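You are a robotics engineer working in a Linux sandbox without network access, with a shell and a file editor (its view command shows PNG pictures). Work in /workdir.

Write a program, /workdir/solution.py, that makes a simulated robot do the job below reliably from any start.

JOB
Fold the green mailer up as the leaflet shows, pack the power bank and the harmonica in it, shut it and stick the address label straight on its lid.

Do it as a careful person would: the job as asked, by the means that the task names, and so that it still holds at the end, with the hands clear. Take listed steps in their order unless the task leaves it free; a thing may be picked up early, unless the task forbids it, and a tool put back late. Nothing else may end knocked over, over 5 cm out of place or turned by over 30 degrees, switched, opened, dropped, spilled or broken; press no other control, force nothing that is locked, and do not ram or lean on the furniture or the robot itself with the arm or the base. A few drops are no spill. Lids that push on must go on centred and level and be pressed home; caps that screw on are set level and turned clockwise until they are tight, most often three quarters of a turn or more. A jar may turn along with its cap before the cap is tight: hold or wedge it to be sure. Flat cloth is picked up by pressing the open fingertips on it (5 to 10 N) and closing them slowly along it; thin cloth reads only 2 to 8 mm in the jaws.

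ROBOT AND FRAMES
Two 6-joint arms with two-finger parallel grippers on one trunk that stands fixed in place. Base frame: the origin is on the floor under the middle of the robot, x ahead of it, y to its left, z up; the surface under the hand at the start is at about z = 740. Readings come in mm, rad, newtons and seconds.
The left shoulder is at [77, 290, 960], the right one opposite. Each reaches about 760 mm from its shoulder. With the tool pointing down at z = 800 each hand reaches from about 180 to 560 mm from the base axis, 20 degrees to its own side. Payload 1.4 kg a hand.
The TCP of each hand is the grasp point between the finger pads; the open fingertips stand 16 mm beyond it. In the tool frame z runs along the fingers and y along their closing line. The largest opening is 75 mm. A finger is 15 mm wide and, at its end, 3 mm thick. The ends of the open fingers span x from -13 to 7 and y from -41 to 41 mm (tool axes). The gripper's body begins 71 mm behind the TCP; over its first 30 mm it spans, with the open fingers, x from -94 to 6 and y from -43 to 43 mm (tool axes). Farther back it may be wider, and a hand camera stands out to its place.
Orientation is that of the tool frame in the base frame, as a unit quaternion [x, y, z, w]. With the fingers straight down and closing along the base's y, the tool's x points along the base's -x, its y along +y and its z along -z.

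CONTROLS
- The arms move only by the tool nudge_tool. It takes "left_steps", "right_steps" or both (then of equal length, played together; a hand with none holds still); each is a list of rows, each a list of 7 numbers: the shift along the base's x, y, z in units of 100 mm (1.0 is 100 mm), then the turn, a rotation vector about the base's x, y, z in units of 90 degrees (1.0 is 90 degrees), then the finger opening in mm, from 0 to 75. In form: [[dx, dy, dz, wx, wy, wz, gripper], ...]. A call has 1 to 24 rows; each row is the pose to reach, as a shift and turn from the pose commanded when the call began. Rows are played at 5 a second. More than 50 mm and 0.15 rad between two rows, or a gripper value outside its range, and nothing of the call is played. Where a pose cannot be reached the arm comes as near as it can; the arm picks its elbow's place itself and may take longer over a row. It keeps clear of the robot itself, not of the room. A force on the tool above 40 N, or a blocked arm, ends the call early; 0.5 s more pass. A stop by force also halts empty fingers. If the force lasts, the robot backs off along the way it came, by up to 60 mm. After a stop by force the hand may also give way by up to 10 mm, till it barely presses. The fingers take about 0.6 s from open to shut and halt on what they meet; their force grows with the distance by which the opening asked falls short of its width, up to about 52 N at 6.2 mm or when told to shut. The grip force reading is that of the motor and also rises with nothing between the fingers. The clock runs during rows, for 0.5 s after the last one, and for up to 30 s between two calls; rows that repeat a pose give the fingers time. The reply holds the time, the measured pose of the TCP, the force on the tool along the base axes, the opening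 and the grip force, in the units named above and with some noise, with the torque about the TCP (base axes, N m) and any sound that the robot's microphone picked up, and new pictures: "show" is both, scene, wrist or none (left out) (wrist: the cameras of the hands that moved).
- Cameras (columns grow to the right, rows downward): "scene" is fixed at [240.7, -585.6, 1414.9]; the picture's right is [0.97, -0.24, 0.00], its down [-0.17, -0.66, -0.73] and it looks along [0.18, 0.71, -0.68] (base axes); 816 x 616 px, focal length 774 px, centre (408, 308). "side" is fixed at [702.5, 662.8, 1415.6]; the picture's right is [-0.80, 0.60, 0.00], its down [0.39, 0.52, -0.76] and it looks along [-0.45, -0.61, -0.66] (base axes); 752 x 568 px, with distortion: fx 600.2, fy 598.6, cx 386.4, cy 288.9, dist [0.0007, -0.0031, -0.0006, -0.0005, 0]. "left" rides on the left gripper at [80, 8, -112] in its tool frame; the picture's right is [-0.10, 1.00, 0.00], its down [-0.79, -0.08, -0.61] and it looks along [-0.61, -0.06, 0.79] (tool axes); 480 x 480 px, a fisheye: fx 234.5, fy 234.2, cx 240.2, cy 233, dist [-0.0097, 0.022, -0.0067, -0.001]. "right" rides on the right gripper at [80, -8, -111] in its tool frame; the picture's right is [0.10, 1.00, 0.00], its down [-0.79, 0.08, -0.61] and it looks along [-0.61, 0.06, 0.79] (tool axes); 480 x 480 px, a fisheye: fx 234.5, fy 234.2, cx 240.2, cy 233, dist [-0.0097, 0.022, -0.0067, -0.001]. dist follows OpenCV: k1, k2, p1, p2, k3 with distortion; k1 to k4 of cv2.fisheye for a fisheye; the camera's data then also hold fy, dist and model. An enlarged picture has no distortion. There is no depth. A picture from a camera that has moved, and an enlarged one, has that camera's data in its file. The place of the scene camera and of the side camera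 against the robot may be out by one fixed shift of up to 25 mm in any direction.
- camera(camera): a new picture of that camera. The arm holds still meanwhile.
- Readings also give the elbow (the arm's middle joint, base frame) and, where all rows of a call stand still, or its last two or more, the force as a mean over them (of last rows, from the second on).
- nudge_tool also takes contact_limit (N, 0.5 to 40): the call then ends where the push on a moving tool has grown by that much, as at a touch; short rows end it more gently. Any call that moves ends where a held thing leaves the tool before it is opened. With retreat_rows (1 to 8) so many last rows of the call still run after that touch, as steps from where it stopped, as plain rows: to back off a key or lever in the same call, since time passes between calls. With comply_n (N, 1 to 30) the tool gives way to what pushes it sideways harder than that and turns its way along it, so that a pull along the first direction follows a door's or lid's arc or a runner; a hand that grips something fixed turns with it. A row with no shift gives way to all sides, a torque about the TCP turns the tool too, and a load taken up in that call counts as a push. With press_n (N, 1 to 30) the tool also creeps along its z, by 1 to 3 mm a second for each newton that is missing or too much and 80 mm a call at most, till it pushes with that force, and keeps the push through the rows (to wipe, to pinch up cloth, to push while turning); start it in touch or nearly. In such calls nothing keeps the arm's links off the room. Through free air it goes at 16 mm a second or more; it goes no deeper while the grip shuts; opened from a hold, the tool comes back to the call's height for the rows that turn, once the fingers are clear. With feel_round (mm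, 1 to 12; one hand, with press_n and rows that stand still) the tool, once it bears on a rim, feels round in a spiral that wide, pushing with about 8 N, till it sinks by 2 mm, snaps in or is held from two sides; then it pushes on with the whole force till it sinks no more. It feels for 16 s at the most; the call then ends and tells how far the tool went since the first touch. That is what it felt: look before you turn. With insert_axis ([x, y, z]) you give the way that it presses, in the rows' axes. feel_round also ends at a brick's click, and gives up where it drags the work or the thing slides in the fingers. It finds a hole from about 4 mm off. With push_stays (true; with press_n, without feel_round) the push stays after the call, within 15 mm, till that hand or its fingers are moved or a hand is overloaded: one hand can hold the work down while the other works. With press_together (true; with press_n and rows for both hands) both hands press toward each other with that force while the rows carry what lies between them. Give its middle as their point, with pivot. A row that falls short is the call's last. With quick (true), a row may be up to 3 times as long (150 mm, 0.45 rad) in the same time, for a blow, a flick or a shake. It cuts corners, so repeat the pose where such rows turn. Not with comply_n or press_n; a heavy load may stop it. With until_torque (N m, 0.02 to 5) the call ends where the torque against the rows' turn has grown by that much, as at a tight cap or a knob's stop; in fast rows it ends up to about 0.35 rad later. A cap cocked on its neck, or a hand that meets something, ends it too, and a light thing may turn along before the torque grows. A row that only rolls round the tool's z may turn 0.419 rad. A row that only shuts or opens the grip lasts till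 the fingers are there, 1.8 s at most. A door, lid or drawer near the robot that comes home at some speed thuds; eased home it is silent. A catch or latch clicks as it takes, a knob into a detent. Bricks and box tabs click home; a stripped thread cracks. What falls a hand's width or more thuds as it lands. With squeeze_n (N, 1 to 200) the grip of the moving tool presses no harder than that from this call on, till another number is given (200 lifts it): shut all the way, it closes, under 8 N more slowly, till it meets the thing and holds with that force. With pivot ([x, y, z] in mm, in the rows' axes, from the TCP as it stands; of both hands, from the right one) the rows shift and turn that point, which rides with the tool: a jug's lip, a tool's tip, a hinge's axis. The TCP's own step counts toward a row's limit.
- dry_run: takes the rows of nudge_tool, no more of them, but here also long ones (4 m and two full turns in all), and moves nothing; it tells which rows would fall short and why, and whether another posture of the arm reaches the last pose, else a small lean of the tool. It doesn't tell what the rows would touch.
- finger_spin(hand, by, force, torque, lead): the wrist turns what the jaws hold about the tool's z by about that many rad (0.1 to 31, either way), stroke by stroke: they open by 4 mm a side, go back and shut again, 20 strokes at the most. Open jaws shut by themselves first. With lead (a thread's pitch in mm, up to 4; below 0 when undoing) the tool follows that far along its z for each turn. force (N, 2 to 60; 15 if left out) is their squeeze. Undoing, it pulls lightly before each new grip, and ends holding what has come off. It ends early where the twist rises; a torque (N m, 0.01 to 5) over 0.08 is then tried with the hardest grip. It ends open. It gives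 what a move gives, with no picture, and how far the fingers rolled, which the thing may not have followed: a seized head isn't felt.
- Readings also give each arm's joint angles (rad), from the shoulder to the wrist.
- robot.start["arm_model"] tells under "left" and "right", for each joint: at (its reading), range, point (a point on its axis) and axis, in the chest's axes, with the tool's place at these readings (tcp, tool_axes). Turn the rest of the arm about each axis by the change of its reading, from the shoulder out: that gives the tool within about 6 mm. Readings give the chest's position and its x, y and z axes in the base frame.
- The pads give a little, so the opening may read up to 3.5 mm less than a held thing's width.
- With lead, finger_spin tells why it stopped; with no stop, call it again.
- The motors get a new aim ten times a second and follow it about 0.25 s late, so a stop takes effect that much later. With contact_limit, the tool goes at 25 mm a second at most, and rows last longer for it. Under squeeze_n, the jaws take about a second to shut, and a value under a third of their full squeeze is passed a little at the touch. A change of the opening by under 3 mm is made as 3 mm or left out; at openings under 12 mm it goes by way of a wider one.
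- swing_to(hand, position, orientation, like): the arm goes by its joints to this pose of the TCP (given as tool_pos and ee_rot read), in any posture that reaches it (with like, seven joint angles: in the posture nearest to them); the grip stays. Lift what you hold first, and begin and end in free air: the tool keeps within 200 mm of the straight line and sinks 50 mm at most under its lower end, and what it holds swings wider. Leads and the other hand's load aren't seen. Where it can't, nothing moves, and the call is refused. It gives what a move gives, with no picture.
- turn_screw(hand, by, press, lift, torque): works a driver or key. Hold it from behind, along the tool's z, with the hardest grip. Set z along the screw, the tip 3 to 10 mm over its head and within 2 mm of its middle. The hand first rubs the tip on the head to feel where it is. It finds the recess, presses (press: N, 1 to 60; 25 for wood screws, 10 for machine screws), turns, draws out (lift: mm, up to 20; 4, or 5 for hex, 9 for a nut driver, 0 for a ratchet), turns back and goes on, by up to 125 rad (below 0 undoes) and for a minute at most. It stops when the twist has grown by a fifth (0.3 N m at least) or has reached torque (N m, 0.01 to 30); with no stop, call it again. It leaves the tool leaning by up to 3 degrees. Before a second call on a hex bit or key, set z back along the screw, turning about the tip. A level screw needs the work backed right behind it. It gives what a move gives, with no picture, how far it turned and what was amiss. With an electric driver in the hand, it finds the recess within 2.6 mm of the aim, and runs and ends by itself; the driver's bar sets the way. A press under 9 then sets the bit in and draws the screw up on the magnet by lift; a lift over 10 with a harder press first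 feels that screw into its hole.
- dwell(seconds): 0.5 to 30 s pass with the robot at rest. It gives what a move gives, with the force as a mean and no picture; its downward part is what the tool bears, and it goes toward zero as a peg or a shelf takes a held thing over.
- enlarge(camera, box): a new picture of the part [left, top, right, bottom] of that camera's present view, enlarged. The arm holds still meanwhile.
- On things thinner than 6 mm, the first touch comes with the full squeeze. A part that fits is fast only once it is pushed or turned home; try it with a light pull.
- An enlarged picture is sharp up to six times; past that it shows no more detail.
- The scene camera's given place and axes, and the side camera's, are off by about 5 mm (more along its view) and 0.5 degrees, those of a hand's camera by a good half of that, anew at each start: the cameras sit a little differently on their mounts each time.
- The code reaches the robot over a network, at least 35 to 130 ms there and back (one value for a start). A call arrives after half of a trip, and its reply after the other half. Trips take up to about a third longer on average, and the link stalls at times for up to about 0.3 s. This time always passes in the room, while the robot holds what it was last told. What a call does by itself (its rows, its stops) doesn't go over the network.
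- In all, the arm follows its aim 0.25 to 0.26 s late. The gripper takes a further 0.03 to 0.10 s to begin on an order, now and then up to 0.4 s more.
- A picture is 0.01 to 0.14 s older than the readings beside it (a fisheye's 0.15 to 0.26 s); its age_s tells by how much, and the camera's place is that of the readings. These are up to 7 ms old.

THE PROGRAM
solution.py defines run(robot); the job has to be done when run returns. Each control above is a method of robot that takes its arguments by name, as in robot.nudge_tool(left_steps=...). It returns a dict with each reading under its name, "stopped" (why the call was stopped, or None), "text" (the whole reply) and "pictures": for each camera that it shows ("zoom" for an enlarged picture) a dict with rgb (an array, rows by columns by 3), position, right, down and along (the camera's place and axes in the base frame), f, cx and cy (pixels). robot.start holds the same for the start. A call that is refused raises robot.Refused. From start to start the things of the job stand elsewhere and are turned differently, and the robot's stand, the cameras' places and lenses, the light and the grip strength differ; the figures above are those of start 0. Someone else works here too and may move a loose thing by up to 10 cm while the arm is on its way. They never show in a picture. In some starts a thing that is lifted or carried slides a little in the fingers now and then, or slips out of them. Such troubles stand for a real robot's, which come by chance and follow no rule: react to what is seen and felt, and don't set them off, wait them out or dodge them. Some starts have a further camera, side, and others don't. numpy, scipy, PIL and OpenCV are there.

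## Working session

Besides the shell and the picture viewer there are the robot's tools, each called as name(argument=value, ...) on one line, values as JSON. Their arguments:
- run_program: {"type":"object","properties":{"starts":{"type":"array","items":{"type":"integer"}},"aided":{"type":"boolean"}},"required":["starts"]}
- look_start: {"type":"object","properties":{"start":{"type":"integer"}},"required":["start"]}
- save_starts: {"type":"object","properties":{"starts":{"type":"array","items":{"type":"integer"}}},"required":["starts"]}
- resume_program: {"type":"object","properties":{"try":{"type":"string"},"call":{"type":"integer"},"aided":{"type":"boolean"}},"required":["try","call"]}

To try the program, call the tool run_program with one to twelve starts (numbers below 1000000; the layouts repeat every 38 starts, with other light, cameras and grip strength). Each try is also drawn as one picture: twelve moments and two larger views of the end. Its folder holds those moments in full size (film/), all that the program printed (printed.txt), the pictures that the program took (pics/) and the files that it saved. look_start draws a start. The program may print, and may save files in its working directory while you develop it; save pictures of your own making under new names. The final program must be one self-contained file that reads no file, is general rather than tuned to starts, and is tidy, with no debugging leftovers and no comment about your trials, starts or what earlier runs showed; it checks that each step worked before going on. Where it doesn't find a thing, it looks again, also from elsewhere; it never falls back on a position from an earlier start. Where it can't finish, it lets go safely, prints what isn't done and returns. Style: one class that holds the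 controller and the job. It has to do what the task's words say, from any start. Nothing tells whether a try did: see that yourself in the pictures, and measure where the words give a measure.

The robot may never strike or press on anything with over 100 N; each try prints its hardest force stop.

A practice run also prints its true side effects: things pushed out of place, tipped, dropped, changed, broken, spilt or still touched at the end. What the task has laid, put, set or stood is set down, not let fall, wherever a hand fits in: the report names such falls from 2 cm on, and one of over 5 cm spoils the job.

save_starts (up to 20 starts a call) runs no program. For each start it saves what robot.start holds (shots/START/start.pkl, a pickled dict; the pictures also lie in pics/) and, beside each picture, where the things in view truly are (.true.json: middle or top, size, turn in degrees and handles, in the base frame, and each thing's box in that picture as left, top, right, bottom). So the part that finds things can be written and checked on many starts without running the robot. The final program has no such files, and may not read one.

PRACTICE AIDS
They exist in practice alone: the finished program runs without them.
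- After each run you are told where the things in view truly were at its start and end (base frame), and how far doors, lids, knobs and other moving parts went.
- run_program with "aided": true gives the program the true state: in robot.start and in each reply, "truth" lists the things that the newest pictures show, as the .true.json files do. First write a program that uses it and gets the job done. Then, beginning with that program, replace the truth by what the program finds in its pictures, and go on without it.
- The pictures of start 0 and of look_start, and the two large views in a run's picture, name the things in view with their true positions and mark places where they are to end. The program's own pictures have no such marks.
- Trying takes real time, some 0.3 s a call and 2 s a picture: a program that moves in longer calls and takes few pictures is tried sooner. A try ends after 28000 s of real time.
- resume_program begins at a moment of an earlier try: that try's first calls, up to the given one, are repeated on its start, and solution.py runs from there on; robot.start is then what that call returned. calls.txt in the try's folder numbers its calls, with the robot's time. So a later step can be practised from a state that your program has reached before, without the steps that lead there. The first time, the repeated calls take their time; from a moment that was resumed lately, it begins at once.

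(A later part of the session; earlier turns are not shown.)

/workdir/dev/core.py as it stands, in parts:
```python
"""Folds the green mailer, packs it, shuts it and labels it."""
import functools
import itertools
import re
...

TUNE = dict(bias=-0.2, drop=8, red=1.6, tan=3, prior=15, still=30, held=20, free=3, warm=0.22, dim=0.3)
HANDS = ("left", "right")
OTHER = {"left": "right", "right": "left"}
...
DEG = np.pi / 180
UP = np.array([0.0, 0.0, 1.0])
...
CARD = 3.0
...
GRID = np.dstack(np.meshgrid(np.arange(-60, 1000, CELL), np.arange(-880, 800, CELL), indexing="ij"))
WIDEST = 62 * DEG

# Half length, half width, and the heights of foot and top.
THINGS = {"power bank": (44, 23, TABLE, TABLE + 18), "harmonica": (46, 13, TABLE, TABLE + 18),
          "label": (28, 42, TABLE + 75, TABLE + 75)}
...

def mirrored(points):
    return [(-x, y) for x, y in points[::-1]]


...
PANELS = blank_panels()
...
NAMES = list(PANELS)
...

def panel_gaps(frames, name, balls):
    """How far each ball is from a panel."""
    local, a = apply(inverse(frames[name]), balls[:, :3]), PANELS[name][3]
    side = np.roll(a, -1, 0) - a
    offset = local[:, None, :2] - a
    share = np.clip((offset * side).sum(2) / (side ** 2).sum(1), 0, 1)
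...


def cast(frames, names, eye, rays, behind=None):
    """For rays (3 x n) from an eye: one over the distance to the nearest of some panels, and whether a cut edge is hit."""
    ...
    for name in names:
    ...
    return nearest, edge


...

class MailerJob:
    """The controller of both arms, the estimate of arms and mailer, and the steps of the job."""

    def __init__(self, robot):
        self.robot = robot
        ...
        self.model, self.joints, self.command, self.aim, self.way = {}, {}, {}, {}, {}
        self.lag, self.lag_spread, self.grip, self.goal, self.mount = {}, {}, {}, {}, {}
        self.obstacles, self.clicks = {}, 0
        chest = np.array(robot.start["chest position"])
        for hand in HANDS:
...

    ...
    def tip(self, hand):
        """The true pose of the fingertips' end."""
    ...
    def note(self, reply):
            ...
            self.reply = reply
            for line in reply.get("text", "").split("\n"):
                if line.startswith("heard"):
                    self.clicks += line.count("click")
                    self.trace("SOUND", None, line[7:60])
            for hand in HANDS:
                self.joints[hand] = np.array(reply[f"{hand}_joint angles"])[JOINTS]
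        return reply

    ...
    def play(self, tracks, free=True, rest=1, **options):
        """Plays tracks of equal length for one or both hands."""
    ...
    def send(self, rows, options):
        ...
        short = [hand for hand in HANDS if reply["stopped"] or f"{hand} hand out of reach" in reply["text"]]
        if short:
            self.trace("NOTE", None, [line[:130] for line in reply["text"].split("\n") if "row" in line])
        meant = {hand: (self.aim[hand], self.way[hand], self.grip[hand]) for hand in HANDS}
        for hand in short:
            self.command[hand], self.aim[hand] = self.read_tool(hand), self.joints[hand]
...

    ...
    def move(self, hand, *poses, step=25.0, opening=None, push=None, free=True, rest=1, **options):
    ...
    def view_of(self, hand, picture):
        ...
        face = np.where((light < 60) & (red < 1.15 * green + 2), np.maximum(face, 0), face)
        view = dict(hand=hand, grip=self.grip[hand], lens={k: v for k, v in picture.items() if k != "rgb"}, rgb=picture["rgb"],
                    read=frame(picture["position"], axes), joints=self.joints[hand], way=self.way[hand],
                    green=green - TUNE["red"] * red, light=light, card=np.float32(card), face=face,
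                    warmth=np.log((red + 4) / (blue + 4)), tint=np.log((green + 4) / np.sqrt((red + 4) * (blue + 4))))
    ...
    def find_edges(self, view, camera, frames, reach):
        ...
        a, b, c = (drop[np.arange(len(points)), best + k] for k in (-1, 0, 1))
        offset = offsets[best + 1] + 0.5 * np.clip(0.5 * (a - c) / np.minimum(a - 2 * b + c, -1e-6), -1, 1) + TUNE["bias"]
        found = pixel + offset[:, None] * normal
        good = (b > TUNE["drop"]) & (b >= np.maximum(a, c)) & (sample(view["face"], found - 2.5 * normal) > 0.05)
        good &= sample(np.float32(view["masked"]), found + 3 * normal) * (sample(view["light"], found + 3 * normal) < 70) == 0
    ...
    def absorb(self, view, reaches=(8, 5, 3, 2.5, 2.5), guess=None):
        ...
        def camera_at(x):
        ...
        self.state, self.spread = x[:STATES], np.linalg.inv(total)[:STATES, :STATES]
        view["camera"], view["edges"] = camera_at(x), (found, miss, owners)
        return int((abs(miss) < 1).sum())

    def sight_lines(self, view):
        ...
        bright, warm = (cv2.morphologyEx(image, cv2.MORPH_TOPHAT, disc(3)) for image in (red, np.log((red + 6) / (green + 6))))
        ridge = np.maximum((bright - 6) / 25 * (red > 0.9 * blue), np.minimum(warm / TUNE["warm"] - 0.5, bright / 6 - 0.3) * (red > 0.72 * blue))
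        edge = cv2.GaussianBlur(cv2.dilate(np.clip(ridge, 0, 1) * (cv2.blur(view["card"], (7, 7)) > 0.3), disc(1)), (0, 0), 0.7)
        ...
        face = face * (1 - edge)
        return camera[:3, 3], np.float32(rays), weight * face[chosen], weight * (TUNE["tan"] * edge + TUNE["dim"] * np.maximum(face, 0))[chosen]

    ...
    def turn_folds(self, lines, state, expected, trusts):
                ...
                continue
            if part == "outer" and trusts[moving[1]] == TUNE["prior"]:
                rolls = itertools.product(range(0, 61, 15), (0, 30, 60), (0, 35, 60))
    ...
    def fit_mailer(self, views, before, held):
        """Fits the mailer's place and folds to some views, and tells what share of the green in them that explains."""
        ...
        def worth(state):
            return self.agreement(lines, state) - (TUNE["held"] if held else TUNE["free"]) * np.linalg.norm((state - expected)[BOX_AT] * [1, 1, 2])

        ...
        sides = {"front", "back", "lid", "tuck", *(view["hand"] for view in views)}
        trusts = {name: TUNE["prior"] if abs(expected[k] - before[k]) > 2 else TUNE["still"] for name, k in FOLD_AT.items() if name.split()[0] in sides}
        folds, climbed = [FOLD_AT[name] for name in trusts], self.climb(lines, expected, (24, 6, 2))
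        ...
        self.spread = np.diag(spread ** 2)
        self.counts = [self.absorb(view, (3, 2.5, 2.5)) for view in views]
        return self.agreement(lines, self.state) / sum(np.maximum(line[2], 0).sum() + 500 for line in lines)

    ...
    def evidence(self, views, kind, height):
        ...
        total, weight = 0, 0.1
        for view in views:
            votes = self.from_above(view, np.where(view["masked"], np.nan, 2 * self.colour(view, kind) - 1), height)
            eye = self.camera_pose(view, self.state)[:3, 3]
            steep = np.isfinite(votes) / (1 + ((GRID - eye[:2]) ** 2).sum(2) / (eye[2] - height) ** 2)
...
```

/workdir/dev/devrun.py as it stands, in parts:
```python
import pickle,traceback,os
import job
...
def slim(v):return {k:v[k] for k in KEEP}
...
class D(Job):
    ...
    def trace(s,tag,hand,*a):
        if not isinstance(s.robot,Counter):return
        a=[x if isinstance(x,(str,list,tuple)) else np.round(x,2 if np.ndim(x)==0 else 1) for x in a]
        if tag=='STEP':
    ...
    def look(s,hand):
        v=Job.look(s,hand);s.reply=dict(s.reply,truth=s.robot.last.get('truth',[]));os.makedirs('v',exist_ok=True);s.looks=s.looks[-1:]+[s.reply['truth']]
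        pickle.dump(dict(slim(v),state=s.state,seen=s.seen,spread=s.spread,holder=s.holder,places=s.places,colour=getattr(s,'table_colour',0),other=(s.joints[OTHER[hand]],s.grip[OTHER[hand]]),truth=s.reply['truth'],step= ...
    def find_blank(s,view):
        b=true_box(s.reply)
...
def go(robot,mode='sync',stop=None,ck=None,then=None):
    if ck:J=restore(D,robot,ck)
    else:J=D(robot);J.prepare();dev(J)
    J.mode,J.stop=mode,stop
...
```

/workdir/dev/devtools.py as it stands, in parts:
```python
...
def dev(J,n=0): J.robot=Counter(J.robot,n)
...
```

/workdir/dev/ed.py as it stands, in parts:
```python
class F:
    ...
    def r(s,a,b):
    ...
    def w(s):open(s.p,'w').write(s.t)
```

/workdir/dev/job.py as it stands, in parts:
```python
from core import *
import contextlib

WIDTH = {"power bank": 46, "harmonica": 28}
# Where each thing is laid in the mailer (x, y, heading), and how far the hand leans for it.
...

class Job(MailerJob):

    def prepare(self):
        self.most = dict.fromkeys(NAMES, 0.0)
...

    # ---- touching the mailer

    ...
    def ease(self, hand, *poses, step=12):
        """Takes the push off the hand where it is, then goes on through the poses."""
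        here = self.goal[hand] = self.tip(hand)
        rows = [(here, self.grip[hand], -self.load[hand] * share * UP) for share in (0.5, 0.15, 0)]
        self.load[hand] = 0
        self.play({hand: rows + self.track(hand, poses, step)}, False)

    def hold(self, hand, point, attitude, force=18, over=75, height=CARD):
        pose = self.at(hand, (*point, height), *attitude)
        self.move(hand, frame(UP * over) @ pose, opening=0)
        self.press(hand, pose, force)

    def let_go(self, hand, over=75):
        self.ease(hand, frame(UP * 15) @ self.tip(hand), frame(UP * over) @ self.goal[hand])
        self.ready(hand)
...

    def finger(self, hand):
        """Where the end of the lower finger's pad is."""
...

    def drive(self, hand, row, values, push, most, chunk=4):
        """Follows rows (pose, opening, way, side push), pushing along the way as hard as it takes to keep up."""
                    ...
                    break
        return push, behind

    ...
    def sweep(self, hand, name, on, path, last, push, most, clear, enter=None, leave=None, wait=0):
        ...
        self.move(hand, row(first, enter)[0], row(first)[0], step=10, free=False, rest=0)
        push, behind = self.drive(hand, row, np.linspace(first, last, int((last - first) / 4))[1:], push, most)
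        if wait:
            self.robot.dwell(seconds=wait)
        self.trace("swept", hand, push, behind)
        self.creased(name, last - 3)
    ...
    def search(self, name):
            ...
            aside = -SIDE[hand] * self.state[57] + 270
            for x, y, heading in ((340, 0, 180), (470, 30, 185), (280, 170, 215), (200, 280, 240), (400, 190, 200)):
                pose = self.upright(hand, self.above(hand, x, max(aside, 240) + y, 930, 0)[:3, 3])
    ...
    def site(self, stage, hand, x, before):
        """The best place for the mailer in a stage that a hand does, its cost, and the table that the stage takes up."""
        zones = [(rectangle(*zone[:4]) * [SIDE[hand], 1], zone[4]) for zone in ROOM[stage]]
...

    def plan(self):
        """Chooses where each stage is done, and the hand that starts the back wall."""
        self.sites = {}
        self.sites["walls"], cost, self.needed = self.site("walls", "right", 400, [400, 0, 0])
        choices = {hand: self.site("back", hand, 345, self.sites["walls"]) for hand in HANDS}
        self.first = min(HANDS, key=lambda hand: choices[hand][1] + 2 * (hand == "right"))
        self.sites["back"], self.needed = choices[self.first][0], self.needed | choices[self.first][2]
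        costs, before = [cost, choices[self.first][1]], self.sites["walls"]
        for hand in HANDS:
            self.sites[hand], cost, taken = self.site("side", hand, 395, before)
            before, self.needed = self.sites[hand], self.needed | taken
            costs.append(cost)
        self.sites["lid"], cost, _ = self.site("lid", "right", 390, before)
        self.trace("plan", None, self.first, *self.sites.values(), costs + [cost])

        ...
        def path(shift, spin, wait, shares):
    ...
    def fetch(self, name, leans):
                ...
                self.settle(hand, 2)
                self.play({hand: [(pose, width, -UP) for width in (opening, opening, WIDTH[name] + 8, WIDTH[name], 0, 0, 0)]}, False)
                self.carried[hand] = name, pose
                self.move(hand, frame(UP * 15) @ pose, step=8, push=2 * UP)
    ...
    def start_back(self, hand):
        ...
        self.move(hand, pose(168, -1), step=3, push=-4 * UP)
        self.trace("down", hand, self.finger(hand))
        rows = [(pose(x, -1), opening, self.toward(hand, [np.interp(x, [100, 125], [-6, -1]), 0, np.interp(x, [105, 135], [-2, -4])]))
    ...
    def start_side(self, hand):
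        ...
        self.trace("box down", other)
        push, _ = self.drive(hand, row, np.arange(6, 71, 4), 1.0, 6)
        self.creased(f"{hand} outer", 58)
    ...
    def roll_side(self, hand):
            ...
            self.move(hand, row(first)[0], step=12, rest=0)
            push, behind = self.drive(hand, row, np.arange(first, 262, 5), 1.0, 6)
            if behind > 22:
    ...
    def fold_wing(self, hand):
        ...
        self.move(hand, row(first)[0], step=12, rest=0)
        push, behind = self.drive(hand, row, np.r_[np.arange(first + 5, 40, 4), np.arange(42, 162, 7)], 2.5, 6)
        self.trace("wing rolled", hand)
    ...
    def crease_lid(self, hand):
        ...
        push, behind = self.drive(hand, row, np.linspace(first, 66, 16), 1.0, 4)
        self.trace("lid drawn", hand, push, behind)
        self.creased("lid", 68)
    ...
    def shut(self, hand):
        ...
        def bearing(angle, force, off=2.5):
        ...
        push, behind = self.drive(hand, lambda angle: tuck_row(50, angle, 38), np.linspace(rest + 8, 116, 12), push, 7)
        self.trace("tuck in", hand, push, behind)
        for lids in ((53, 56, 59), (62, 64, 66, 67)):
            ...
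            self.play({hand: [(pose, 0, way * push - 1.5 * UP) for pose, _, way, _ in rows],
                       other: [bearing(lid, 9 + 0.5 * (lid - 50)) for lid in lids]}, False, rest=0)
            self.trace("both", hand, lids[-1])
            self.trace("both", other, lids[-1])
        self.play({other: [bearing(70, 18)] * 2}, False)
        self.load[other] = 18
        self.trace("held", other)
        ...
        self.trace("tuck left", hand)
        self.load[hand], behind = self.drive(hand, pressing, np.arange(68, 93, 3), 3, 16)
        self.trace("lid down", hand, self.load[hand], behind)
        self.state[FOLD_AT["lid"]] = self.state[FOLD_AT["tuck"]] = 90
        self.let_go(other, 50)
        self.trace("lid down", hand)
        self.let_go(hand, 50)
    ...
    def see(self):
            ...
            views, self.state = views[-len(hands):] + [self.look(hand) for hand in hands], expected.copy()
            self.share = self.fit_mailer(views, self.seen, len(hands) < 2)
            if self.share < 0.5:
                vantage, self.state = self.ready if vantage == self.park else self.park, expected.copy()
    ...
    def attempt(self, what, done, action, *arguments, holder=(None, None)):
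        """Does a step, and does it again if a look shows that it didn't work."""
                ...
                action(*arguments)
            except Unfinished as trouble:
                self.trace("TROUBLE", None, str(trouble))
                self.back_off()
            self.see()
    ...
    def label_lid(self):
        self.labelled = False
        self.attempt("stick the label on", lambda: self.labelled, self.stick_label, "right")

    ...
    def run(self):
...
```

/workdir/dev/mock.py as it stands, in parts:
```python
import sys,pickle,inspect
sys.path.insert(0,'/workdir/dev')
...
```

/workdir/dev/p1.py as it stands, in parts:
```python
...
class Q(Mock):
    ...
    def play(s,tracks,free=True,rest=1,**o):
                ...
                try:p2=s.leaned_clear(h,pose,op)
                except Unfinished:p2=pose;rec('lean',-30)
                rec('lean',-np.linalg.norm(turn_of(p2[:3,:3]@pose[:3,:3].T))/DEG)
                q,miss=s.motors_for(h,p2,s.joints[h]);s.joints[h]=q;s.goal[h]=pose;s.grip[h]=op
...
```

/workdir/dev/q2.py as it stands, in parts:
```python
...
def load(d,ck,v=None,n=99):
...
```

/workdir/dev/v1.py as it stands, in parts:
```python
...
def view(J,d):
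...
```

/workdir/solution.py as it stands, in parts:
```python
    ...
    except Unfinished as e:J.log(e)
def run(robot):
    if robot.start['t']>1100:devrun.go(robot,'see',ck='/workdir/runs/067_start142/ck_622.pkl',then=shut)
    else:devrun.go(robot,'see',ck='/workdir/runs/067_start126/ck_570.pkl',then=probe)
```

```bash
cd /workdir/dev; export OMP_NUM_THREADS=1 OPENBLAS_NUM_THREADS=1; python - <<'E'
from ed import F
import re
c=F('core.py')
c.r('''TUNE = dict(bias=-0.2, drop=8, red=1.6, tan=3, prior=15, still=30, held=20, free=3, warm=0.22, dim=0.3)
''','')
c.r('''WIDEST = 62 * DEG
''','''WIDEST = 62 * DEG
# How much a fit trusts the expected angle of a fold that has just been worked, and of one that was left alone.
WORKED, UNTOUCHED = 15, 30
''')
c.r('TUNE["red"]','1.6').r(' + TUNE["bias"]',' - 0.2').r('TUNE["drop"]','8').r('TUNE["warm"]','0.22').r('TUNE["tan"]','3').r('TUNE["dim"]','0.3')
c.r('== TUNE["prior"]','== WORKED').r('TUNE["prior"] if','WORKED if').r('TUNE["still"]','UNTOUCHED').r('(TUNE["held"] if held else TUNE["free"])','(20 if held else 3)')
a=c.t.index('def panel_gaps');b=c.t.index('def cast(');open('devtools.py','a').write('\n'+c.t[a:b].replace('"""How far each ball is from a panel."""','from core import apply,inverse,inside,PANELS,CARD'));c.t=c.t[:a]+c.t[b:]
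c.r('''        self.lag, self.lag_spread, self.grip, self.goal, self.mount = {}, {}, {}, {}, {}
        self.obstacles, self.clicks = {}, 0
''','''        self.lag, self.lag_spread, self.grip, self.goal = {}, {}, {}, {}
        self.load, self.clicks = dict.fromkeys(HANDS, 0.0), 0
''')
c.r('''            self.goal[hand] = self.tip(hand)

    def trace''','''            self.goal[hand] = self.tip(hand)
        # The room: the views of the flat blank, maps of the table, and what stands and lies on it.
        self.views, self.table_colour, self.table, self.behind = [], {}, None, None
        self.obstacles, self.places, self.rise = {}, {}, 0.0
        # The plan: where each stage is done, the cells that this takes up, and the hand that starts.
        self.sites, self.home, self.needed, self.first = {}, None, None, None
        # The work so far: the estimate at the last look, the furthest fold of each crease, and what the hands hold.
        self.seen, self.most = self.state.copy(), dict.fromkeys(NAMES, 0.0)
        self.holder, self.carried = (None, None), {}
        self.latched, self.boxed, self.labelled = dict.fromkeys(HANDS, 0), False, False

    def trace''')
c.r('view = dict(hand=hand, grip=self.grip[hand], lens=','view = dict(hand=hand, lens=')
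c.r('''        view["camera"], view["edges"] = camera_at(x), (found, miss, owners)
''','')
c.r('''        self.counts = [self.absorb(view, (3, 2.5, 2.5)) for view in views]
''','''        for view in views:
            self.absorb(view, (3, 2.5, 2.5))
''')
c.r('''            for line in reply.get("text", "").split("\\n"):
                if line.startswith("heard"):
                    self.clicks += line.count("click")
                    self.trace("SOUND", None, line[7:60])
''','''            heard = [line for line in reply.get("text", "").split("\\n") if line.startswith("heard")]
            self.clicks += sum(line.count("click") for line in heard)
            self.trace("SOUND", None, *heard)
''')
c.r('''        if short:
            self.trace("NOTE", None, [line[:130] for line in reply["text"].split("\\n") if "row" in line])
''','''        self.trace("NOTE", None, *[line[:130] for line in reply["text"].split("\\n") if "row" in line and short])
''')
c.w()
j=F('job.py')
a=j.t.index('    def prepare(');b=j.t.index('    # ---- touching the mailer');j.t=j.t[:a]+j.t[b:]
j.r('''            self.share = self.fit_mailer(views, self.seen, len(hands) < 2)
            if self.share < 0.5:''','''            if self.fit_mailer(views, self.seen, len(hands) < 2) < 0.5:''')
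j.r('''        self.labelled = False
        self.attempt("stick''','''        self.attempt("stick''')
j.r('''        """The best place for the mailer in a stage that a hand does, its cost, and the table that the stage takes up."""''','''        """The best place for the mailer in a stage that a hand does, its cost, and the cells that the stage takes up."""''')
j.m('plan','''
    def plan(self):
        """Chooses where each stage is done, and the hand that starts the back wall."""
        before, _, self.needed = self.site("walls", "right", 400, [400, 0, 0])
        choices = {hand: self.site("back", hand, 345, before) for hand in HANDS}
        self.first = min(HANDS, key=lambda hand: choices[hand][1] + 2 * (hand == "right"))
        self.sites = {"walls": before, "back": choices[self.first][0]}
        self.needed |= choices[self.first][2]
        for hand in HANDS:
            before, _, taken = self.site("side", hand, 395, before)
            self.sites[hand], self.needed = before, self.needed | taken
        self.sites["lid"] = self.site("lid", "right", 390, before)[0]
        self.trace("plan", None, self.first, *self.sites.values())
''')
j.r('''        self.trace("swept", hand, push, behind)''','''        self.trace("swept", hand)''')
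j.t=j.t.replace('self.trace("lid drawn", hand, push, behind)','self.trace("lid drawn", hand)').replace('self.trace("tuck in", hand, push, behind)','self.trace("tuck in", hand)').replace('self.trace("lid down", hand, self.load[hand], behind)','self.trace("lid down", hand)')
keep='push, behind = self.drive(hand, row, np.arange(first, 262, 5), 1.0, 6)'
j.t=j.t.replace(keep,'@@').replace('push, behind = self.drive','push, _ = self.drive').replace('self.load[hand], behind = self.drive','self.load[hand], _ = self.drive').replace('@@',keep.replace('push, behind','_, behind'))
j.r('push, _ = self.drive(hand, row, np.r_[np.arange(first + 5, 40, 4)','self.drive(hand, row, np.r_[np.arange(first + 5, 40, 4)')
j.r('bearing(lid, 9 + 0.5 * (lid - 50))','bearing(lid, 8.5 + 0.45 * (lid - 50))').r('[bearing(70, 18)] * 2','[bearing(70, 17)] * 2').r('self.load[other] = 18','self.load[other] = 17')
j.r('''                self.play({hand: [(pose, width, -UP) for width in (opening, opening, WIDTH[name] + 8, WIDTH[name], 0, 0, 0)]}, False)
''','''                self.move(hand, pose, step=2.5, push=-UP)
                self.play({hand: [(pose, width, -UP) for width in (WIDTH[name] + 8, WIDTH[name], 0, 0, 0)]}, False)
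''')
j.w()
d=F('devrun.py')
d.r("J=D(robot);J.prepare();dev(J)","J=D(robot);dev(J)")
d.r("        a=[x if isinstance","        if tag in('SOUND','NOTE') and not a:return\n        a=[x if isinstance")
d.r("pickle.dump(dict(slim(v),","pickle.dump(dict(slim(dict(v,grip=s.grip[hand])),")
d.r("    def find_blank(s,view):","""    def fit_mailer(s,*a):
        s.counts=[];s.share=Job.fit_mailer(s,*a);return s.share
    def absorb(s,*a):
        n=Job.absorb(s,*a);s.counts=getattr(s,'counts',[])+[n];return n
    def find_blank(s,view):""")
d.w()
E
grep -n "prepare\|TUNE\|\.counts" *.py | grep -v "_v[0-9]" | cut -c1-140
cat > build.py <<'E'
"""Merges core.py and job.py into one self-contained file without the traces; usage: build.py [out]"""
import ast,sys,re,builtins
def strip(t):
    L=t.split('\n');drop=set()
    for n in ast.walk(ast.parse(t)):
        if isinstance(n,ast.Expr) and isinstance(n.value,ast.Call) and getattr(n.value.func,'attr','')=='trace':drop|=set(range(n.lineno-1,n.end_lineno))
        if isinstance(n,ast.FunctionDef) and n.name=='trace':drop|=set(range(n.lineno-1,n.end_lineno+1))
    return '\n'.join(l for k,l in enumerate(L) if k not in drop)
c,j=(strip(open(f'/workdir/dev/{n}.py').read()) for n in('core','job'))
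head,body=j.split('class Job(MailerJob):\n')
head=head.replace('from core import *\nimport contextlib\n\n','')
k=head.index('\n\ndef ');consts,funcs=head[:k],head[k:]
c=c.replace('import functools\n','import contextlib\nimport functools\n')
c=c.replace('\n\ndef mirrored(','\n'+consts+'\n\ndef mirrored(',1).replace('\n\nclass MailerJob:',funcs+'class MailerJob:',1)
t=c.rstrip('\n')+'\n'+body.rstrip('\n')+'\n\n\ndef run(robot):\n    MailerJob(robot).run()\n'
t=re.sub(r'except Unfinished as trouble:\n(?=(?:(?!trouble).*\n){3})','except Unfinished:\n',t)
tree=ast.parse(t)
# unused names
loads={n.id for n in ast.walk(tree) if isinstance(n,ast.Name) and isinstance(n.ctx,ast.Load)};attrs={n.attr for n in ast.walk(tree) if isinstance(n,ast.Attribute) and isinstance(n.ctx,ast.Load)}
for n in tree.body:
    names=[n.name] if isinstance(n,(ast.FunctionDef,ast.ClassDef)) else [x.id for x in ast.walk(n) if isinstance(x,ast.Name) and isinstance(x.ctx,ast.Store)]
    for x in names:
        if x not in loads and x!='run':print('unused global',x)
for f in ast.walk(tree):
    if isinstance(f,ast.ClassDef):
        for m in f.body:
            if isinstance(m,ast.FunctionDef) and m.name not in attrs and m.name!='__init__':print('unused method',m.name)
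    if isinstance(f,ast.FunctionDef):
        st={n.id for n in ast.walk(f) if isinstance(n,ast.Name) and isinstance(n.ctx,ast.Store)}|{a.arg for a in f.args.args}|{h.name for h in ast.walk(f) if isinstance(h,ast.ExceptHandler) and h.name}
        ld={n.id for n in ast.walk(f) if isinstance(n,ast.Name) and isinstance(n.ctx,ast.Load)}
        for x in st-ld-{'_','self'}:print('unused local',f.name,x)
    if isinstance(f,ast.Attribute) and isinstance(f.ctx,ast.Store) and f.attr not in attrs:print('unused attribute',f.attr)
bound={n.id for n in ast.walk(tree) if isinstance(n,ast.Name) and isinstance(n.ctx,ast.Store)}|{n.name for n in ast.walk(tree) if isinstance(n,(ast.FunctionDef,ast.ClassDef,ast.ExceptHandler))}|{n.arg for n in ast.walk(tree) if isinstance(n,ast.arg)}|{(n.asname or n.name) for n in ast.walk(tree) if isinstance(n,ast.alias)}
print('undefined',loads-bound-set(dir(builtins)),'trace' in t,'lines',t.count('\n'),'longest',max(map(len,t.split('\n'))),'over120',sum(len(l)>120 for l in t.split('\n')))
open(sys.argv[1] if len(sys.argv)>1 else '/workdir/dev/final.py','w').write(t)
E
python build.py
```

```text
devrun.py:44:        s.counts=[];s.share=Job.fit_mailer(s,*a);return s.share
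devrun.py:46:        n=Job.absorb(s,*a);s.counts=getattr(s,'counts',[])+[n];return n
devrun.py:63:            s.log(f'#{s.robot.n} see',s.state[BOX_AT],'moved',s.state[BOX_AT]-old,brief(mine),f'{s.share:.2f}',s.counts,'ERR',e
devtools.py:96:        if not hasattr(J,'most'):J.prepare()
m2.py:20:s=int(sys.argv[1]);J=load(f'/workdir/runs/062_start{s}/ck_survey.pkl');V=J.views;J.prepare();J.obstacles={};J.views=[v for v in V i
mock.py:8:        Job.__init__(s,Rb);s.prepare();s.state[BOX_AT]=[x,y,yaw];s.q={};s.quiet=quiet;s.seen={}
v1.py:47:            vs=[view(J,d) for d in ds];t=time.time();q=J.fit_mailer(vs,b0,len(vs)<2);c=J.counts;t=time.time()-t;last=J.state.copy()
v2.py:5:    run,t=a;core.TUNE.update(t);E,_=test('/workdir/runs/'+run)
unused method finger
unused local search heading
undefined {'trouble'} False lines 2072 longest 153 over120 112
```

```bash
cd /workdir/dev; export OMP_NUM_THREADS=1 OPENBLAS_NUM_THREADS=1; python - <<'E'
from ed import F
j=F('job.py')
a=j.t.index('    def finger(');b=j.t.index('    def drive(');j.t=j.t[:a]+j.t[b:]
j.t=j.t.replace(', self.finger(hand))',')')
j.r('''            for x, y, heading in ((340, 0, 180), (470, 30, 185), (280, 170, 215), (200, 280, 240), (400, 190, 200)):''','''            for x, y in ((340, 0), (470, 30), (280, 170), (200, 280), (400, 190)):''')
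j.t=j.t.replace('''            except Unfinished as trouble:
                self.trace("TROUBLE", None, str(trouble))
''','''            except Unfinished:
                self.trace("TROUBLE", None)
''')
j.w()
d=F('devrun.py').r("        if tag in('SOUND'","        if tag=='TROUBLE':a=[str(sys.exc_info()[1])]\n        if tag in('SOUND'").r("import pickle,","import sys,pickle,").w()
F('build.py').r("t=re.sub(r'except Unfinished as trouble:\\n(?=(?:(?!trouble).*\\n){3})','except Unfinished:\\n',t)\n","").w()
F('mock.py').r("s.prepare();","").w()
F('m2.py').r("J.prepare();","J.__dict__.update({k:v for k,v in dict(most=dict.fromkeys(NAMES,0.0),load=dict.fromkeys(HANDS,0.0),rise=0.0,places={},holder=(None,None),carried={},boxed=False,home=None,seen=J.state.copy(),latched=dict.fromkeys(HANDS,0),labelled=False).items()});").w()
F('v1.py').r("c=J.counts;","c=[0];").w()
F('v2.py').r("core.TUNE.update(t);","").w()
E
python build.py; (time python m2.py 4) 2>&1 | tail -8 | cut -c1-200; cd ..; grep -hE "laid [0-9.]+ |gripped [0-9.]+ " runs/06[3-7]_start*/log.txt | awk '{print $2,int($3/5)*5}' | sort | uniq -c; grep -c "left the tool" runs/06[4-7]_start*/log.txt | awk -F: '{s+=$2} END{print s}'; grep -h -B1 "left the tool" runs/06[4-7]_start*/log.txt | grep -v "left the tool" | awk '{print $2}' | sed 's/[0-9.-]\+/N/' | sort | uniq -c
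```

```text
undefined set() False lines 2067 longest 153 over120 112
  shut:952 r:tuck -10 ([-4,-10,-54],[12,-56,72])
  shut:958 r:lid -8 ([-2,-8,-45],[5,39,71])
  take_label:1009 reach -5 ('r',[443,86,190])
The mailer is folded, packed, shut and labelled.

real	0m49.618s
user	0m48.311s
sys	0m0.543s
      1 gripped 0
     61 gripped 25
     64 gripped 45
     61 laid 25
     64 laid 45
36
     34 
     16 N
      3 drawn
      1 power
     11 rolled
      1 tN
      3 tipped
      1 wing
```

```bash
cd /workdir; grep -B2 -A3 "left the tool" runs/06[4-7]_start*/log.txt | grep -E -B1 -A3 "(power bank|tipped|wing) .*" | cut -c1-190 | sed 's/runs\///; s/\/log.txt//' | head -50; cp dev/final.py solution.py
```

```text
064_start47-#187 see [355.1 -10.9 -94.6] moved [ 0.1  0.5 -0.1] {back:39,Lbackear:17,Ltop:3,Linner:-2,Lwing:21} 0.97 [159, 155] ERR [3.1 2.1 0.1] 
064_start47-#193 tipped err [ 2.6 -3.3  1.2] {Lwing:22,back:36,Lbackear:18,front:39} box(2, 11, 0, 37)
064_start47:#197 t372 NOTE ['stopped in row 3 (right hand): the held thing left the tool; the commanded pose is now the measured one']
064_start47-#198 taken 3.4 err [1.9 4.9 3.1] {Lwing:22,front:17,back:35,Lbackear:18} box(1, 10, 0, 35)
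064_start47-#202 turned [ 66.3 -39.9  27.8] err [ 0.3  5.4 -2.7] {front:112,back:36} box(-2, 9, -1, 0)
--
--
064_start47-#521 t915 power bank 0.67 [-1.7 -1.8 -1.7 -1.7 -0.2 -0.4 -0.2 -0.4]
064_start47-  sight power bank 3.4 [1.1 5.6 0.0]
064_start47:#524 t921 NOTE ['stopped in row 4 (left hand): the held thing left the tool; the commanded pose is now the measured one']
064_start47-#525 gripped 0.0 err [1.5 8.4 6.7] {} box(2, -4, 1, 0)
064_start47-#530 t927 power bank 0.79 [508.0 420.0  48.0]
064_start47-#530 t927 power bank 0.75 [-1.3 -1.2 -1.2 -1.3  0.2  0.1  0.2  0.1]
--
064_start51-#217 see [ 319.9 -100.2  -83.8] moved [-0.5  0.5 -0.1] {back:41,Lbackear:19,Ltop:-2,Lwing:29} 0.97 [126, 163] ERR [ 2.9 -1.2  0.1] 
064_start51-#222 tipped err [ 1.7 -3.3  0.1] {Lwing:32,back:39,Lbackear:20,front:40} box(-1, 12, 0, 39)
064_start51:#227 t446 NOTE ['stopped in row 3 (right hand): the held thing left the tool; the commanded pose is now the measured one']
064_start51-#228 taken 4.8 err [-2.5 10.4  9.5] {Lwing:32,front:15,back:41,Lbackear:20} box(-2, 13, 0, 41)
064_start51-#232 turned [ 64.8 -37.2  28.9] err [-1.2  8.2 -1.6] {front:112,back:38} box(-1, 10, -1, 0)
--
066_start79-     161.0 13.76 6.0 err [13.8 14.3 -1.7] {Lwing:106} box(9, -5, -6, 0)
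066_start79-#622 wing rolled err [13.8 14.3 -1.7] {Lwing:106} box(9, -5, -6, 0)
--
066_start79-     105.0 0.42 1.49 err [ 0.4  1.2 -3.7] {Lwing:52} box(-2, -16, 1, 0)
066_start79-     133.0 1.43 1.57 err [1.4 1.3 0.0] {Lwing:31} box(-2, -16, 1, 0)
--
066_start79-     161.0 5.67 6.0 err [5.7 7.8 1.7] {Lwing:20} box(1, -12, -2, 0)
066_start79-#658 wing rolled err [5.7 7.8 1.7] {Lwing:20} box(1, -12, -2, 0)
066_start79:#659 t1174 NOTE ['stopped in row 4 (left hand): the held thing left the tool; the commanded pose is now the measured one']
066_start79-#660 wing pinched 7.9 err [9.9 7.1 0.3] {Lwing:12,lid:2} box(1, -12, -2, 0)
066_start79-#662 wing free err [ 1.3  0.7 -4.9] {Lwing:30} box(1, -13, 0, 0)
066_start79-#664 see [408.1  -8.2 -94.6] moved [ 2.2 -1.8 -0.5] {lid:5,Ltop:99,Lwing:29} 0.90 [142] ERR [15.1 -2.2 -0.2] TRUE{'left top': 93}
--
066_start81-     259.95 6.35 6.0 err [-0.3  2.9  6.3] {Linner:78,Lwing:-3} box(0, -7, 0, 0)
--
066_start86-#161 see [344.9  22.0 -94.5] moved [0.2 0.2 0.2] {front:2,back:40,lid:-1,Router:2,Rwing:-1,Lfrontear:-2,Lbackear:16,Louter:2,Lwing:24} 0.94 [169, 137] ERR [-14.1  -4
066_start86-#167 tipped err [ 0.7 -2.3  1.4] {Lwing:25,back:36,Lbackear:16,front:45} box(-5, 27, 0, 37)
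066_start86:#171 t320 NOTE ['stopped in row 3 (right hand): the held thing left the tool; the commanded pose is now the measured one']
066_start86-#172 taken 2.3 err [-2.1  5.7  5.9] {Lwing:25,front:19,back:36,Lbackear:16} box(-5, 27, 0, 36)
066_start86-#176 turned [10.9  9.1 59.8] err [-55.1  54.5  29.3] {front:104,back:34} box(-24, 49, 0, 0)
```

run_program(starts=[153,155])

```text
start 153: the program ran to its end; ended at 1398 s after 804 calls; force stops 0; side effects: none; picture: runs/071_start153/film.png
truly, at the start (base frame, mm): green mailer middle [374.0, -183.0, 741.0], turned -19.0 degrees; power bank middle [509.0, 200.0, 749.0], turned -66.0 degrees; green mailer inside top [375.0, -179.0, 743.0], turned -19.0 degrees; harmonica middle [418.0, 299.0, 749.0], turned -7.0 degrees; address label middle [491.0, -417.0, 815.0], turned -82.0 degrees; green mailer front wall middle [345.0, -266.0, 741.0], turned to 0.0 degrees (shut 90.0, open 0.0); green mailer left front ear middle [226.0, -224.0, 741.0], turned to -0.0 degrees (shut 90.0, open 0.0); green mailer left outer wall middle [249.0, -140.0, 741.0], turned to -0.0 degrees (shut 90.0, open 0.0); green mailer left wall top middle [218.0, -129.0, 741.0], turned to -0.0 degrees (shut 90.0, open 0.0); green mailer right front ear middle [465.0, -306.0, 741.0], turned to -0.0 degrees (shut 90.0, open 0.0); green mailer back wall middle [403.0, -100.0, 741.0], turned to -0.0 degrees (shut 90.0, open 0.0); green mailer left inner wall middle [188.0, -119.0, 741.0], turned to -0.0 degrees (shut 90.0, open 0.0); green mailer left lid wing middle [324.0, 20.0, 741.0], turned to 0.0 degrees (shut 90.0, open 0.0); green mailer left back ear middle [283.0, -60.0, 741.0], turned to 0.0 degrees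 (shut 90.0, open 0.0); green mailer right outer wall middle [499.0, -227.0, 741.0], turned to -0.0 degrees (shut 90.0, open 0.0); green mailer right wall top middle [530.0, -237.0, 741.0], turned to 0.0 degrees (shut 90.0, open 0.0)
truly, at the end (base frame, mm): green mailer middle [400.0, 16.0, 741.0], turned -71.0 degrees; power bank middle [384.0, 58.0, 752.0], turned 18.0 degrees; green mailer inside top [403.0, 17.0, 743.0], turned -71.0 degrees; harmonica middle [411.0, -16.0, 752.0], turned -27.0 degrees; address label middle [405.0, -4.0, 799.0], turned -72.0 degrees; green mailer left wall top middle [367.0, 111.0, 799.0], turned to 93.7 degrees (shut 90.0, open 0.0); green mailer right wall top middle [432.0, -79.0, 799.0], turned to 93.5 degrees (shut 90.0, open 0.0); green mailer left front ear middle [336.0, 100.0, 770.0], turned to 89.5 degrees (shut 90.0, open 0.0); green mailer left outer wall middle [366.0, 114.0, 771.0], turned to 89.5 degrees (shut 90.0, open 0.0); green mailer right front ear middle [400.0, -90.0, 770.0], turned to 89.5 degrees (shut 90.0, open 0.0); green mailer right outer wall middle [433.0, -82.0, 771.0], turned to 89.5 degrees (shut 90.0, open 0.0); green mailer left inner wall middle [369.0, 107.0, 771.0], turned to 85.5 degrees (shut 90.0, open 0.0); green mailer right inner wall middle [431.0, -75.0, 771.0], turned to 85.8 degrees (shut 90.0, open 0.0); green mailer left lid wing middle [370.0, 102.0, 776.0], turned to 93.4 degrees (shut 90.0, open 0.0); green mailer right lid wing middle [429.0, -70.0, 776.0], turned to 93.4 degrees (shut 90.0, open 0.0); green mailer left back ear middle [398.0, 121.0, 769.0], turned to 89.5 degrees (shut 90.0, open 0.0)
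truly, parts that move: green mailer front wall turns from 90 (shut) to 0 (open) degrees: 0 at the start, 0 to 155 on the way, 89.3 at the end; green mailer left front ear turns from 90 (shut) to 0 (open) degrees: -0 at the start, -59.1 to 166.6 on the way, 89.5 at the end; green mailer left outer wall turns from 90 (shut) to 0 (open) degrees: -0 at the start, -4.8 to 90.4 on the way, 89.5 at the end; green mailer left wall top turns from 90 (shut) to 0 (open) degrees: -0 at the start, -0.3 to 99.6 on the way, 93.7 at the end; green mailer right front ear turns from 90 (shut) to 0 (open) degrees: -0 at the start, -59.1 to 163.3 on the way, 89.5 at the end; green mailer back wall turns from 90 (shut) to 0 (open) degrees: -0 at the start, -0 to 153.6 on the way, 91.1 at the end; green mailer left inner wall turns from 90 (shut) to 0 (open) degrees: -0 at the start, -0 to 100.5 on the way, 85.5 at the end; green mailer left lid wing turns from 90 (shut) to 0 (open) degrees: 0 at the start, -17.3 to 171 on the way, 93.4 at the end
The mailer is folded, packed, shut and labelled.

start 155: the program ran to its end; ended at 1448 s after 824 calls; force stops 0; side effects: none; picture: runs/071_start155/film.png
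truly, at the start (base frame, mm): green mailer middle [421.0, 21.0, 741.0], turned 124.0 degrees; power bank middle [459.0, 352.0, 749.0], turned 20.0 degrees; green mailer inside top [418.0, 18.0, 743.0], turned 124.0 degrees; harmonica middle [339.0, 275.0, 749.0], turned 139.0 degrees; address label middle [539.0, -350.0, 815.0], turned -64.0 degrees; green mailer right wall top middle [329.0, 157.0, 741.0], turned to 0.0 degrees (shut 90.0, open 0.0); green mailer right inner wall middle [311.0, 184.0, 741.0], turned to 0.0 degrees (shut 90.0, open 0.0); green mailer lid middle [277.0, -77.0, 741.0], turned to -0.0 degrees (shut 90.0, open 0.0); green mailer right outer wall middle [347.0, 130.0, 741.0], turned to -0.0 degrees (shut 90.0, open 0.0); green mailer right front ear middle [423.0, 174.0, 741.0], turned to -0.0 degrees (shut 90.0, open 0.0); green mailer right lid wing middle [212.0, 16.0, 741.0], turned to 0.0 degrees (shut 90.0, open 0.0); green mailer back wall middle [348.0, -29.0, 741.0], turned to -0.0 degrees (shut 90.0, open 0.0); green mailer tuck flap middle [208.0, -123.0, 741.0], turned to -0.0 degrees (shut 90.0, open 0.0); green mailer right back ear middle [279.0, 77.0, 741.0], turned to 0.0 degrees (shut 90.0, open 0.0); green mailer left lid wing middle [339.0, -172.0, 741.0], turned to 0.0 degrees (shut 90.0, open 0.0); green mailer front wall middle [494.0, 70.0, 741.0], turned to 0.0 degrees (shut 90.0, open 0.0)
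truly, at the end (base frame, mm): green mailer middle [416.0, 16.0, 741.0], turned -63.0 degrees; power bank middle [394.0, 57.0, 752.0], turned 27.0 degrees; green mailer inside top [420.0, 18.0, 743.0], turned -63.0 degrees; harmonica middle [430.0, -13.0, 752.0], turned 162.0 degrees; address label middle [423.0, -3.0, 799.0], turned -64.0 degrees; green mailer left wall top middle [370.0, 105.0, 799.0], turned to 93.5 degrees (shut 90.0, open 0.0); green mailer right wall top middle [462.0, -73.0, 799.0], turned to 93.4 degrees (shut 90.0, open 0.0); green mailer left front ear middle [341.0, 89.0, 769.0], turned to 89.5 degrees (shut 90.0, open 0.0); green mailer left outer wall middle [369.0, 108.0, 771.0], turned to 89.5 degrees (shut 90.0, open 0.0); label feeder middle [576.0, -332.0, 777.0], turned -64.0 degrees; green mailer right front ear middle [433.0, -88.0, 769.0], turned to 89.5 degrees (shut 90.0, open 0.0); green mailer left inner wall middle [372.0, 101.0, 771.0], turned to 85.8 degrees (shut 90.0, open 0.0); green mailer right outer wall middle [464.0, -76.0, 771.0], turned to 89.5 degrees (shut 90.0, open 0.0); green mailer left lid wing middle [374.0, 97.0, 776.0], turned to 92.7 degrees (shut 90.0, open 0.0); green mailer right inner wall middle [460.0, -70.0, 771.0], turned to 85.9 degrees (shut 90.0, open 0.0); green mailer right lid wing middle [458.0, -65.0, 776.0], turned to 93.2 degrees (shut 90.0, open 0.0)
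truly, parts that move: green mailer right wall top turns from 90 (shut) to 0 (open) degrees: 0 at the start, 0 to 99.6 on the way, 93.4 at the end; green mailer right inner wall turns from 90 (shut) to 0 (open) degrees: 0 at the start, 0 to 109.5 on the way, 85.9 at the end; green mailer lid turns from 90 (shut) to 0 (open) degrees: -0 at the start, -51.3 to 91.5 on the way, 91.3 at the end; green mailer right outer wall turns from 90 (shut) to 0 (open) degrees: -0 at the start, -0 to 90.5 on the way, 89.5 at the end; green mailer right front ear turns from 90 (shut) to 0 (open) degrees: -0 at the start, -69.1 to 170.6 on the way, 89.5 at the end; green mailer right lid wing turns from 90 (shut) to 0 (open) degrees: 0 at the start, -8.4 to 167.6 on the way, 93.2 at the end; green mailer back wall turns from 90 (shut) to 0 (open) degrees: -0 at the start, -0 to 155.1 on the way, 91 at the end; green mailer tuck flap turns from 90 (shut) to 0 (open) degrees: -0 at the start, -1.3 to 132.7 on the way, 88.3 at the end
The mailer is folded, packed, shut and labelled.
```

View /workdir/runs/071_start153/film.png

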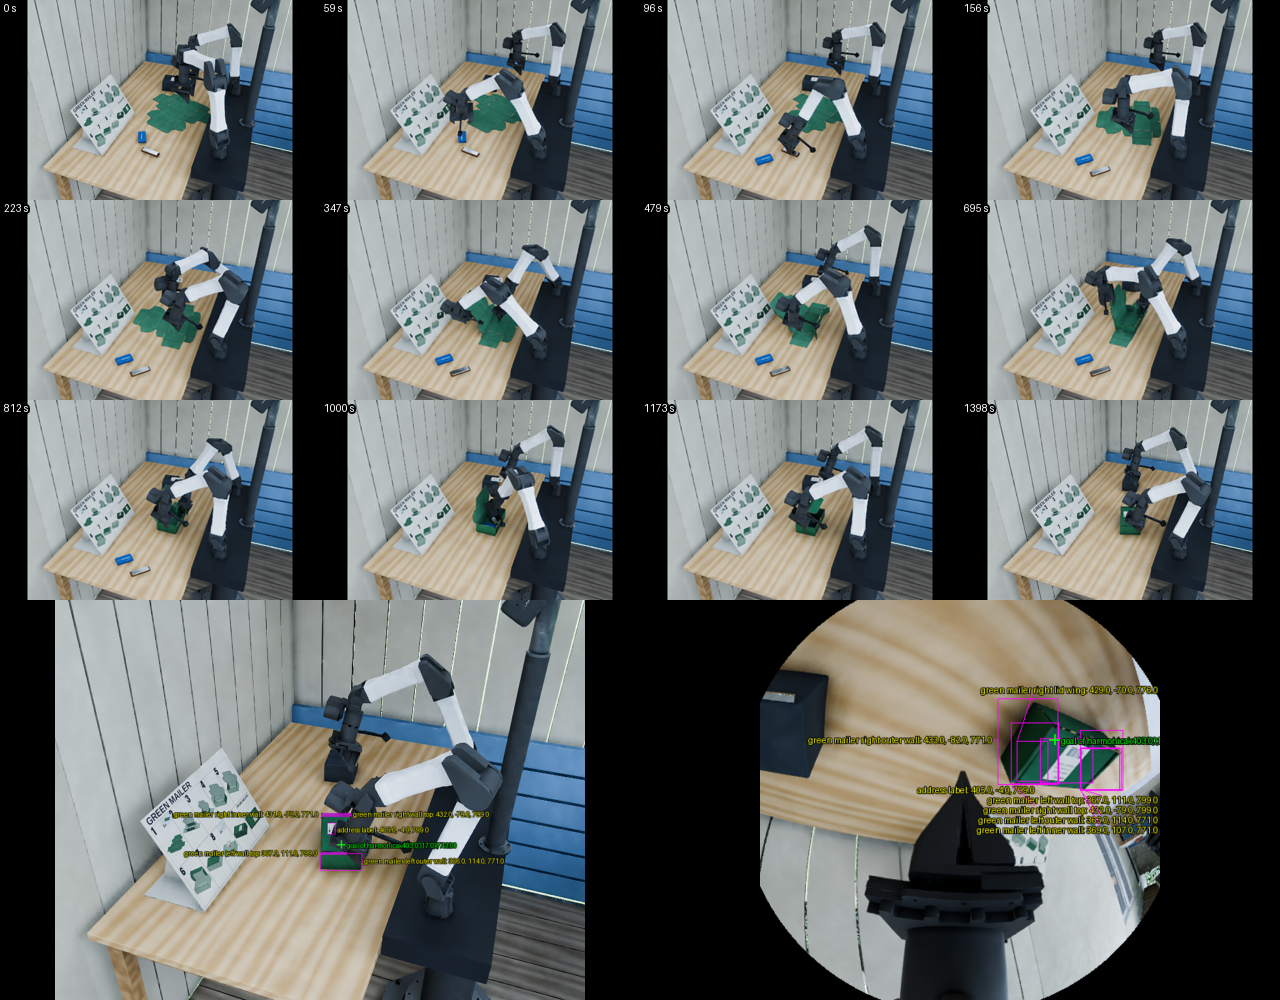

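```bash
cd /workdir; cp solution.py dev/final_071.py
```

```text
(no output)
```

```bash
cd /workdir; cat > dev/stub.py <<'E'
import sys
sys.path.insert(0,'/workdir/dev')
import devrun
def run(robot):devrun.go(robot,'see')
E
cp dev/stub.py solution.py
```

```text
(no output)
```

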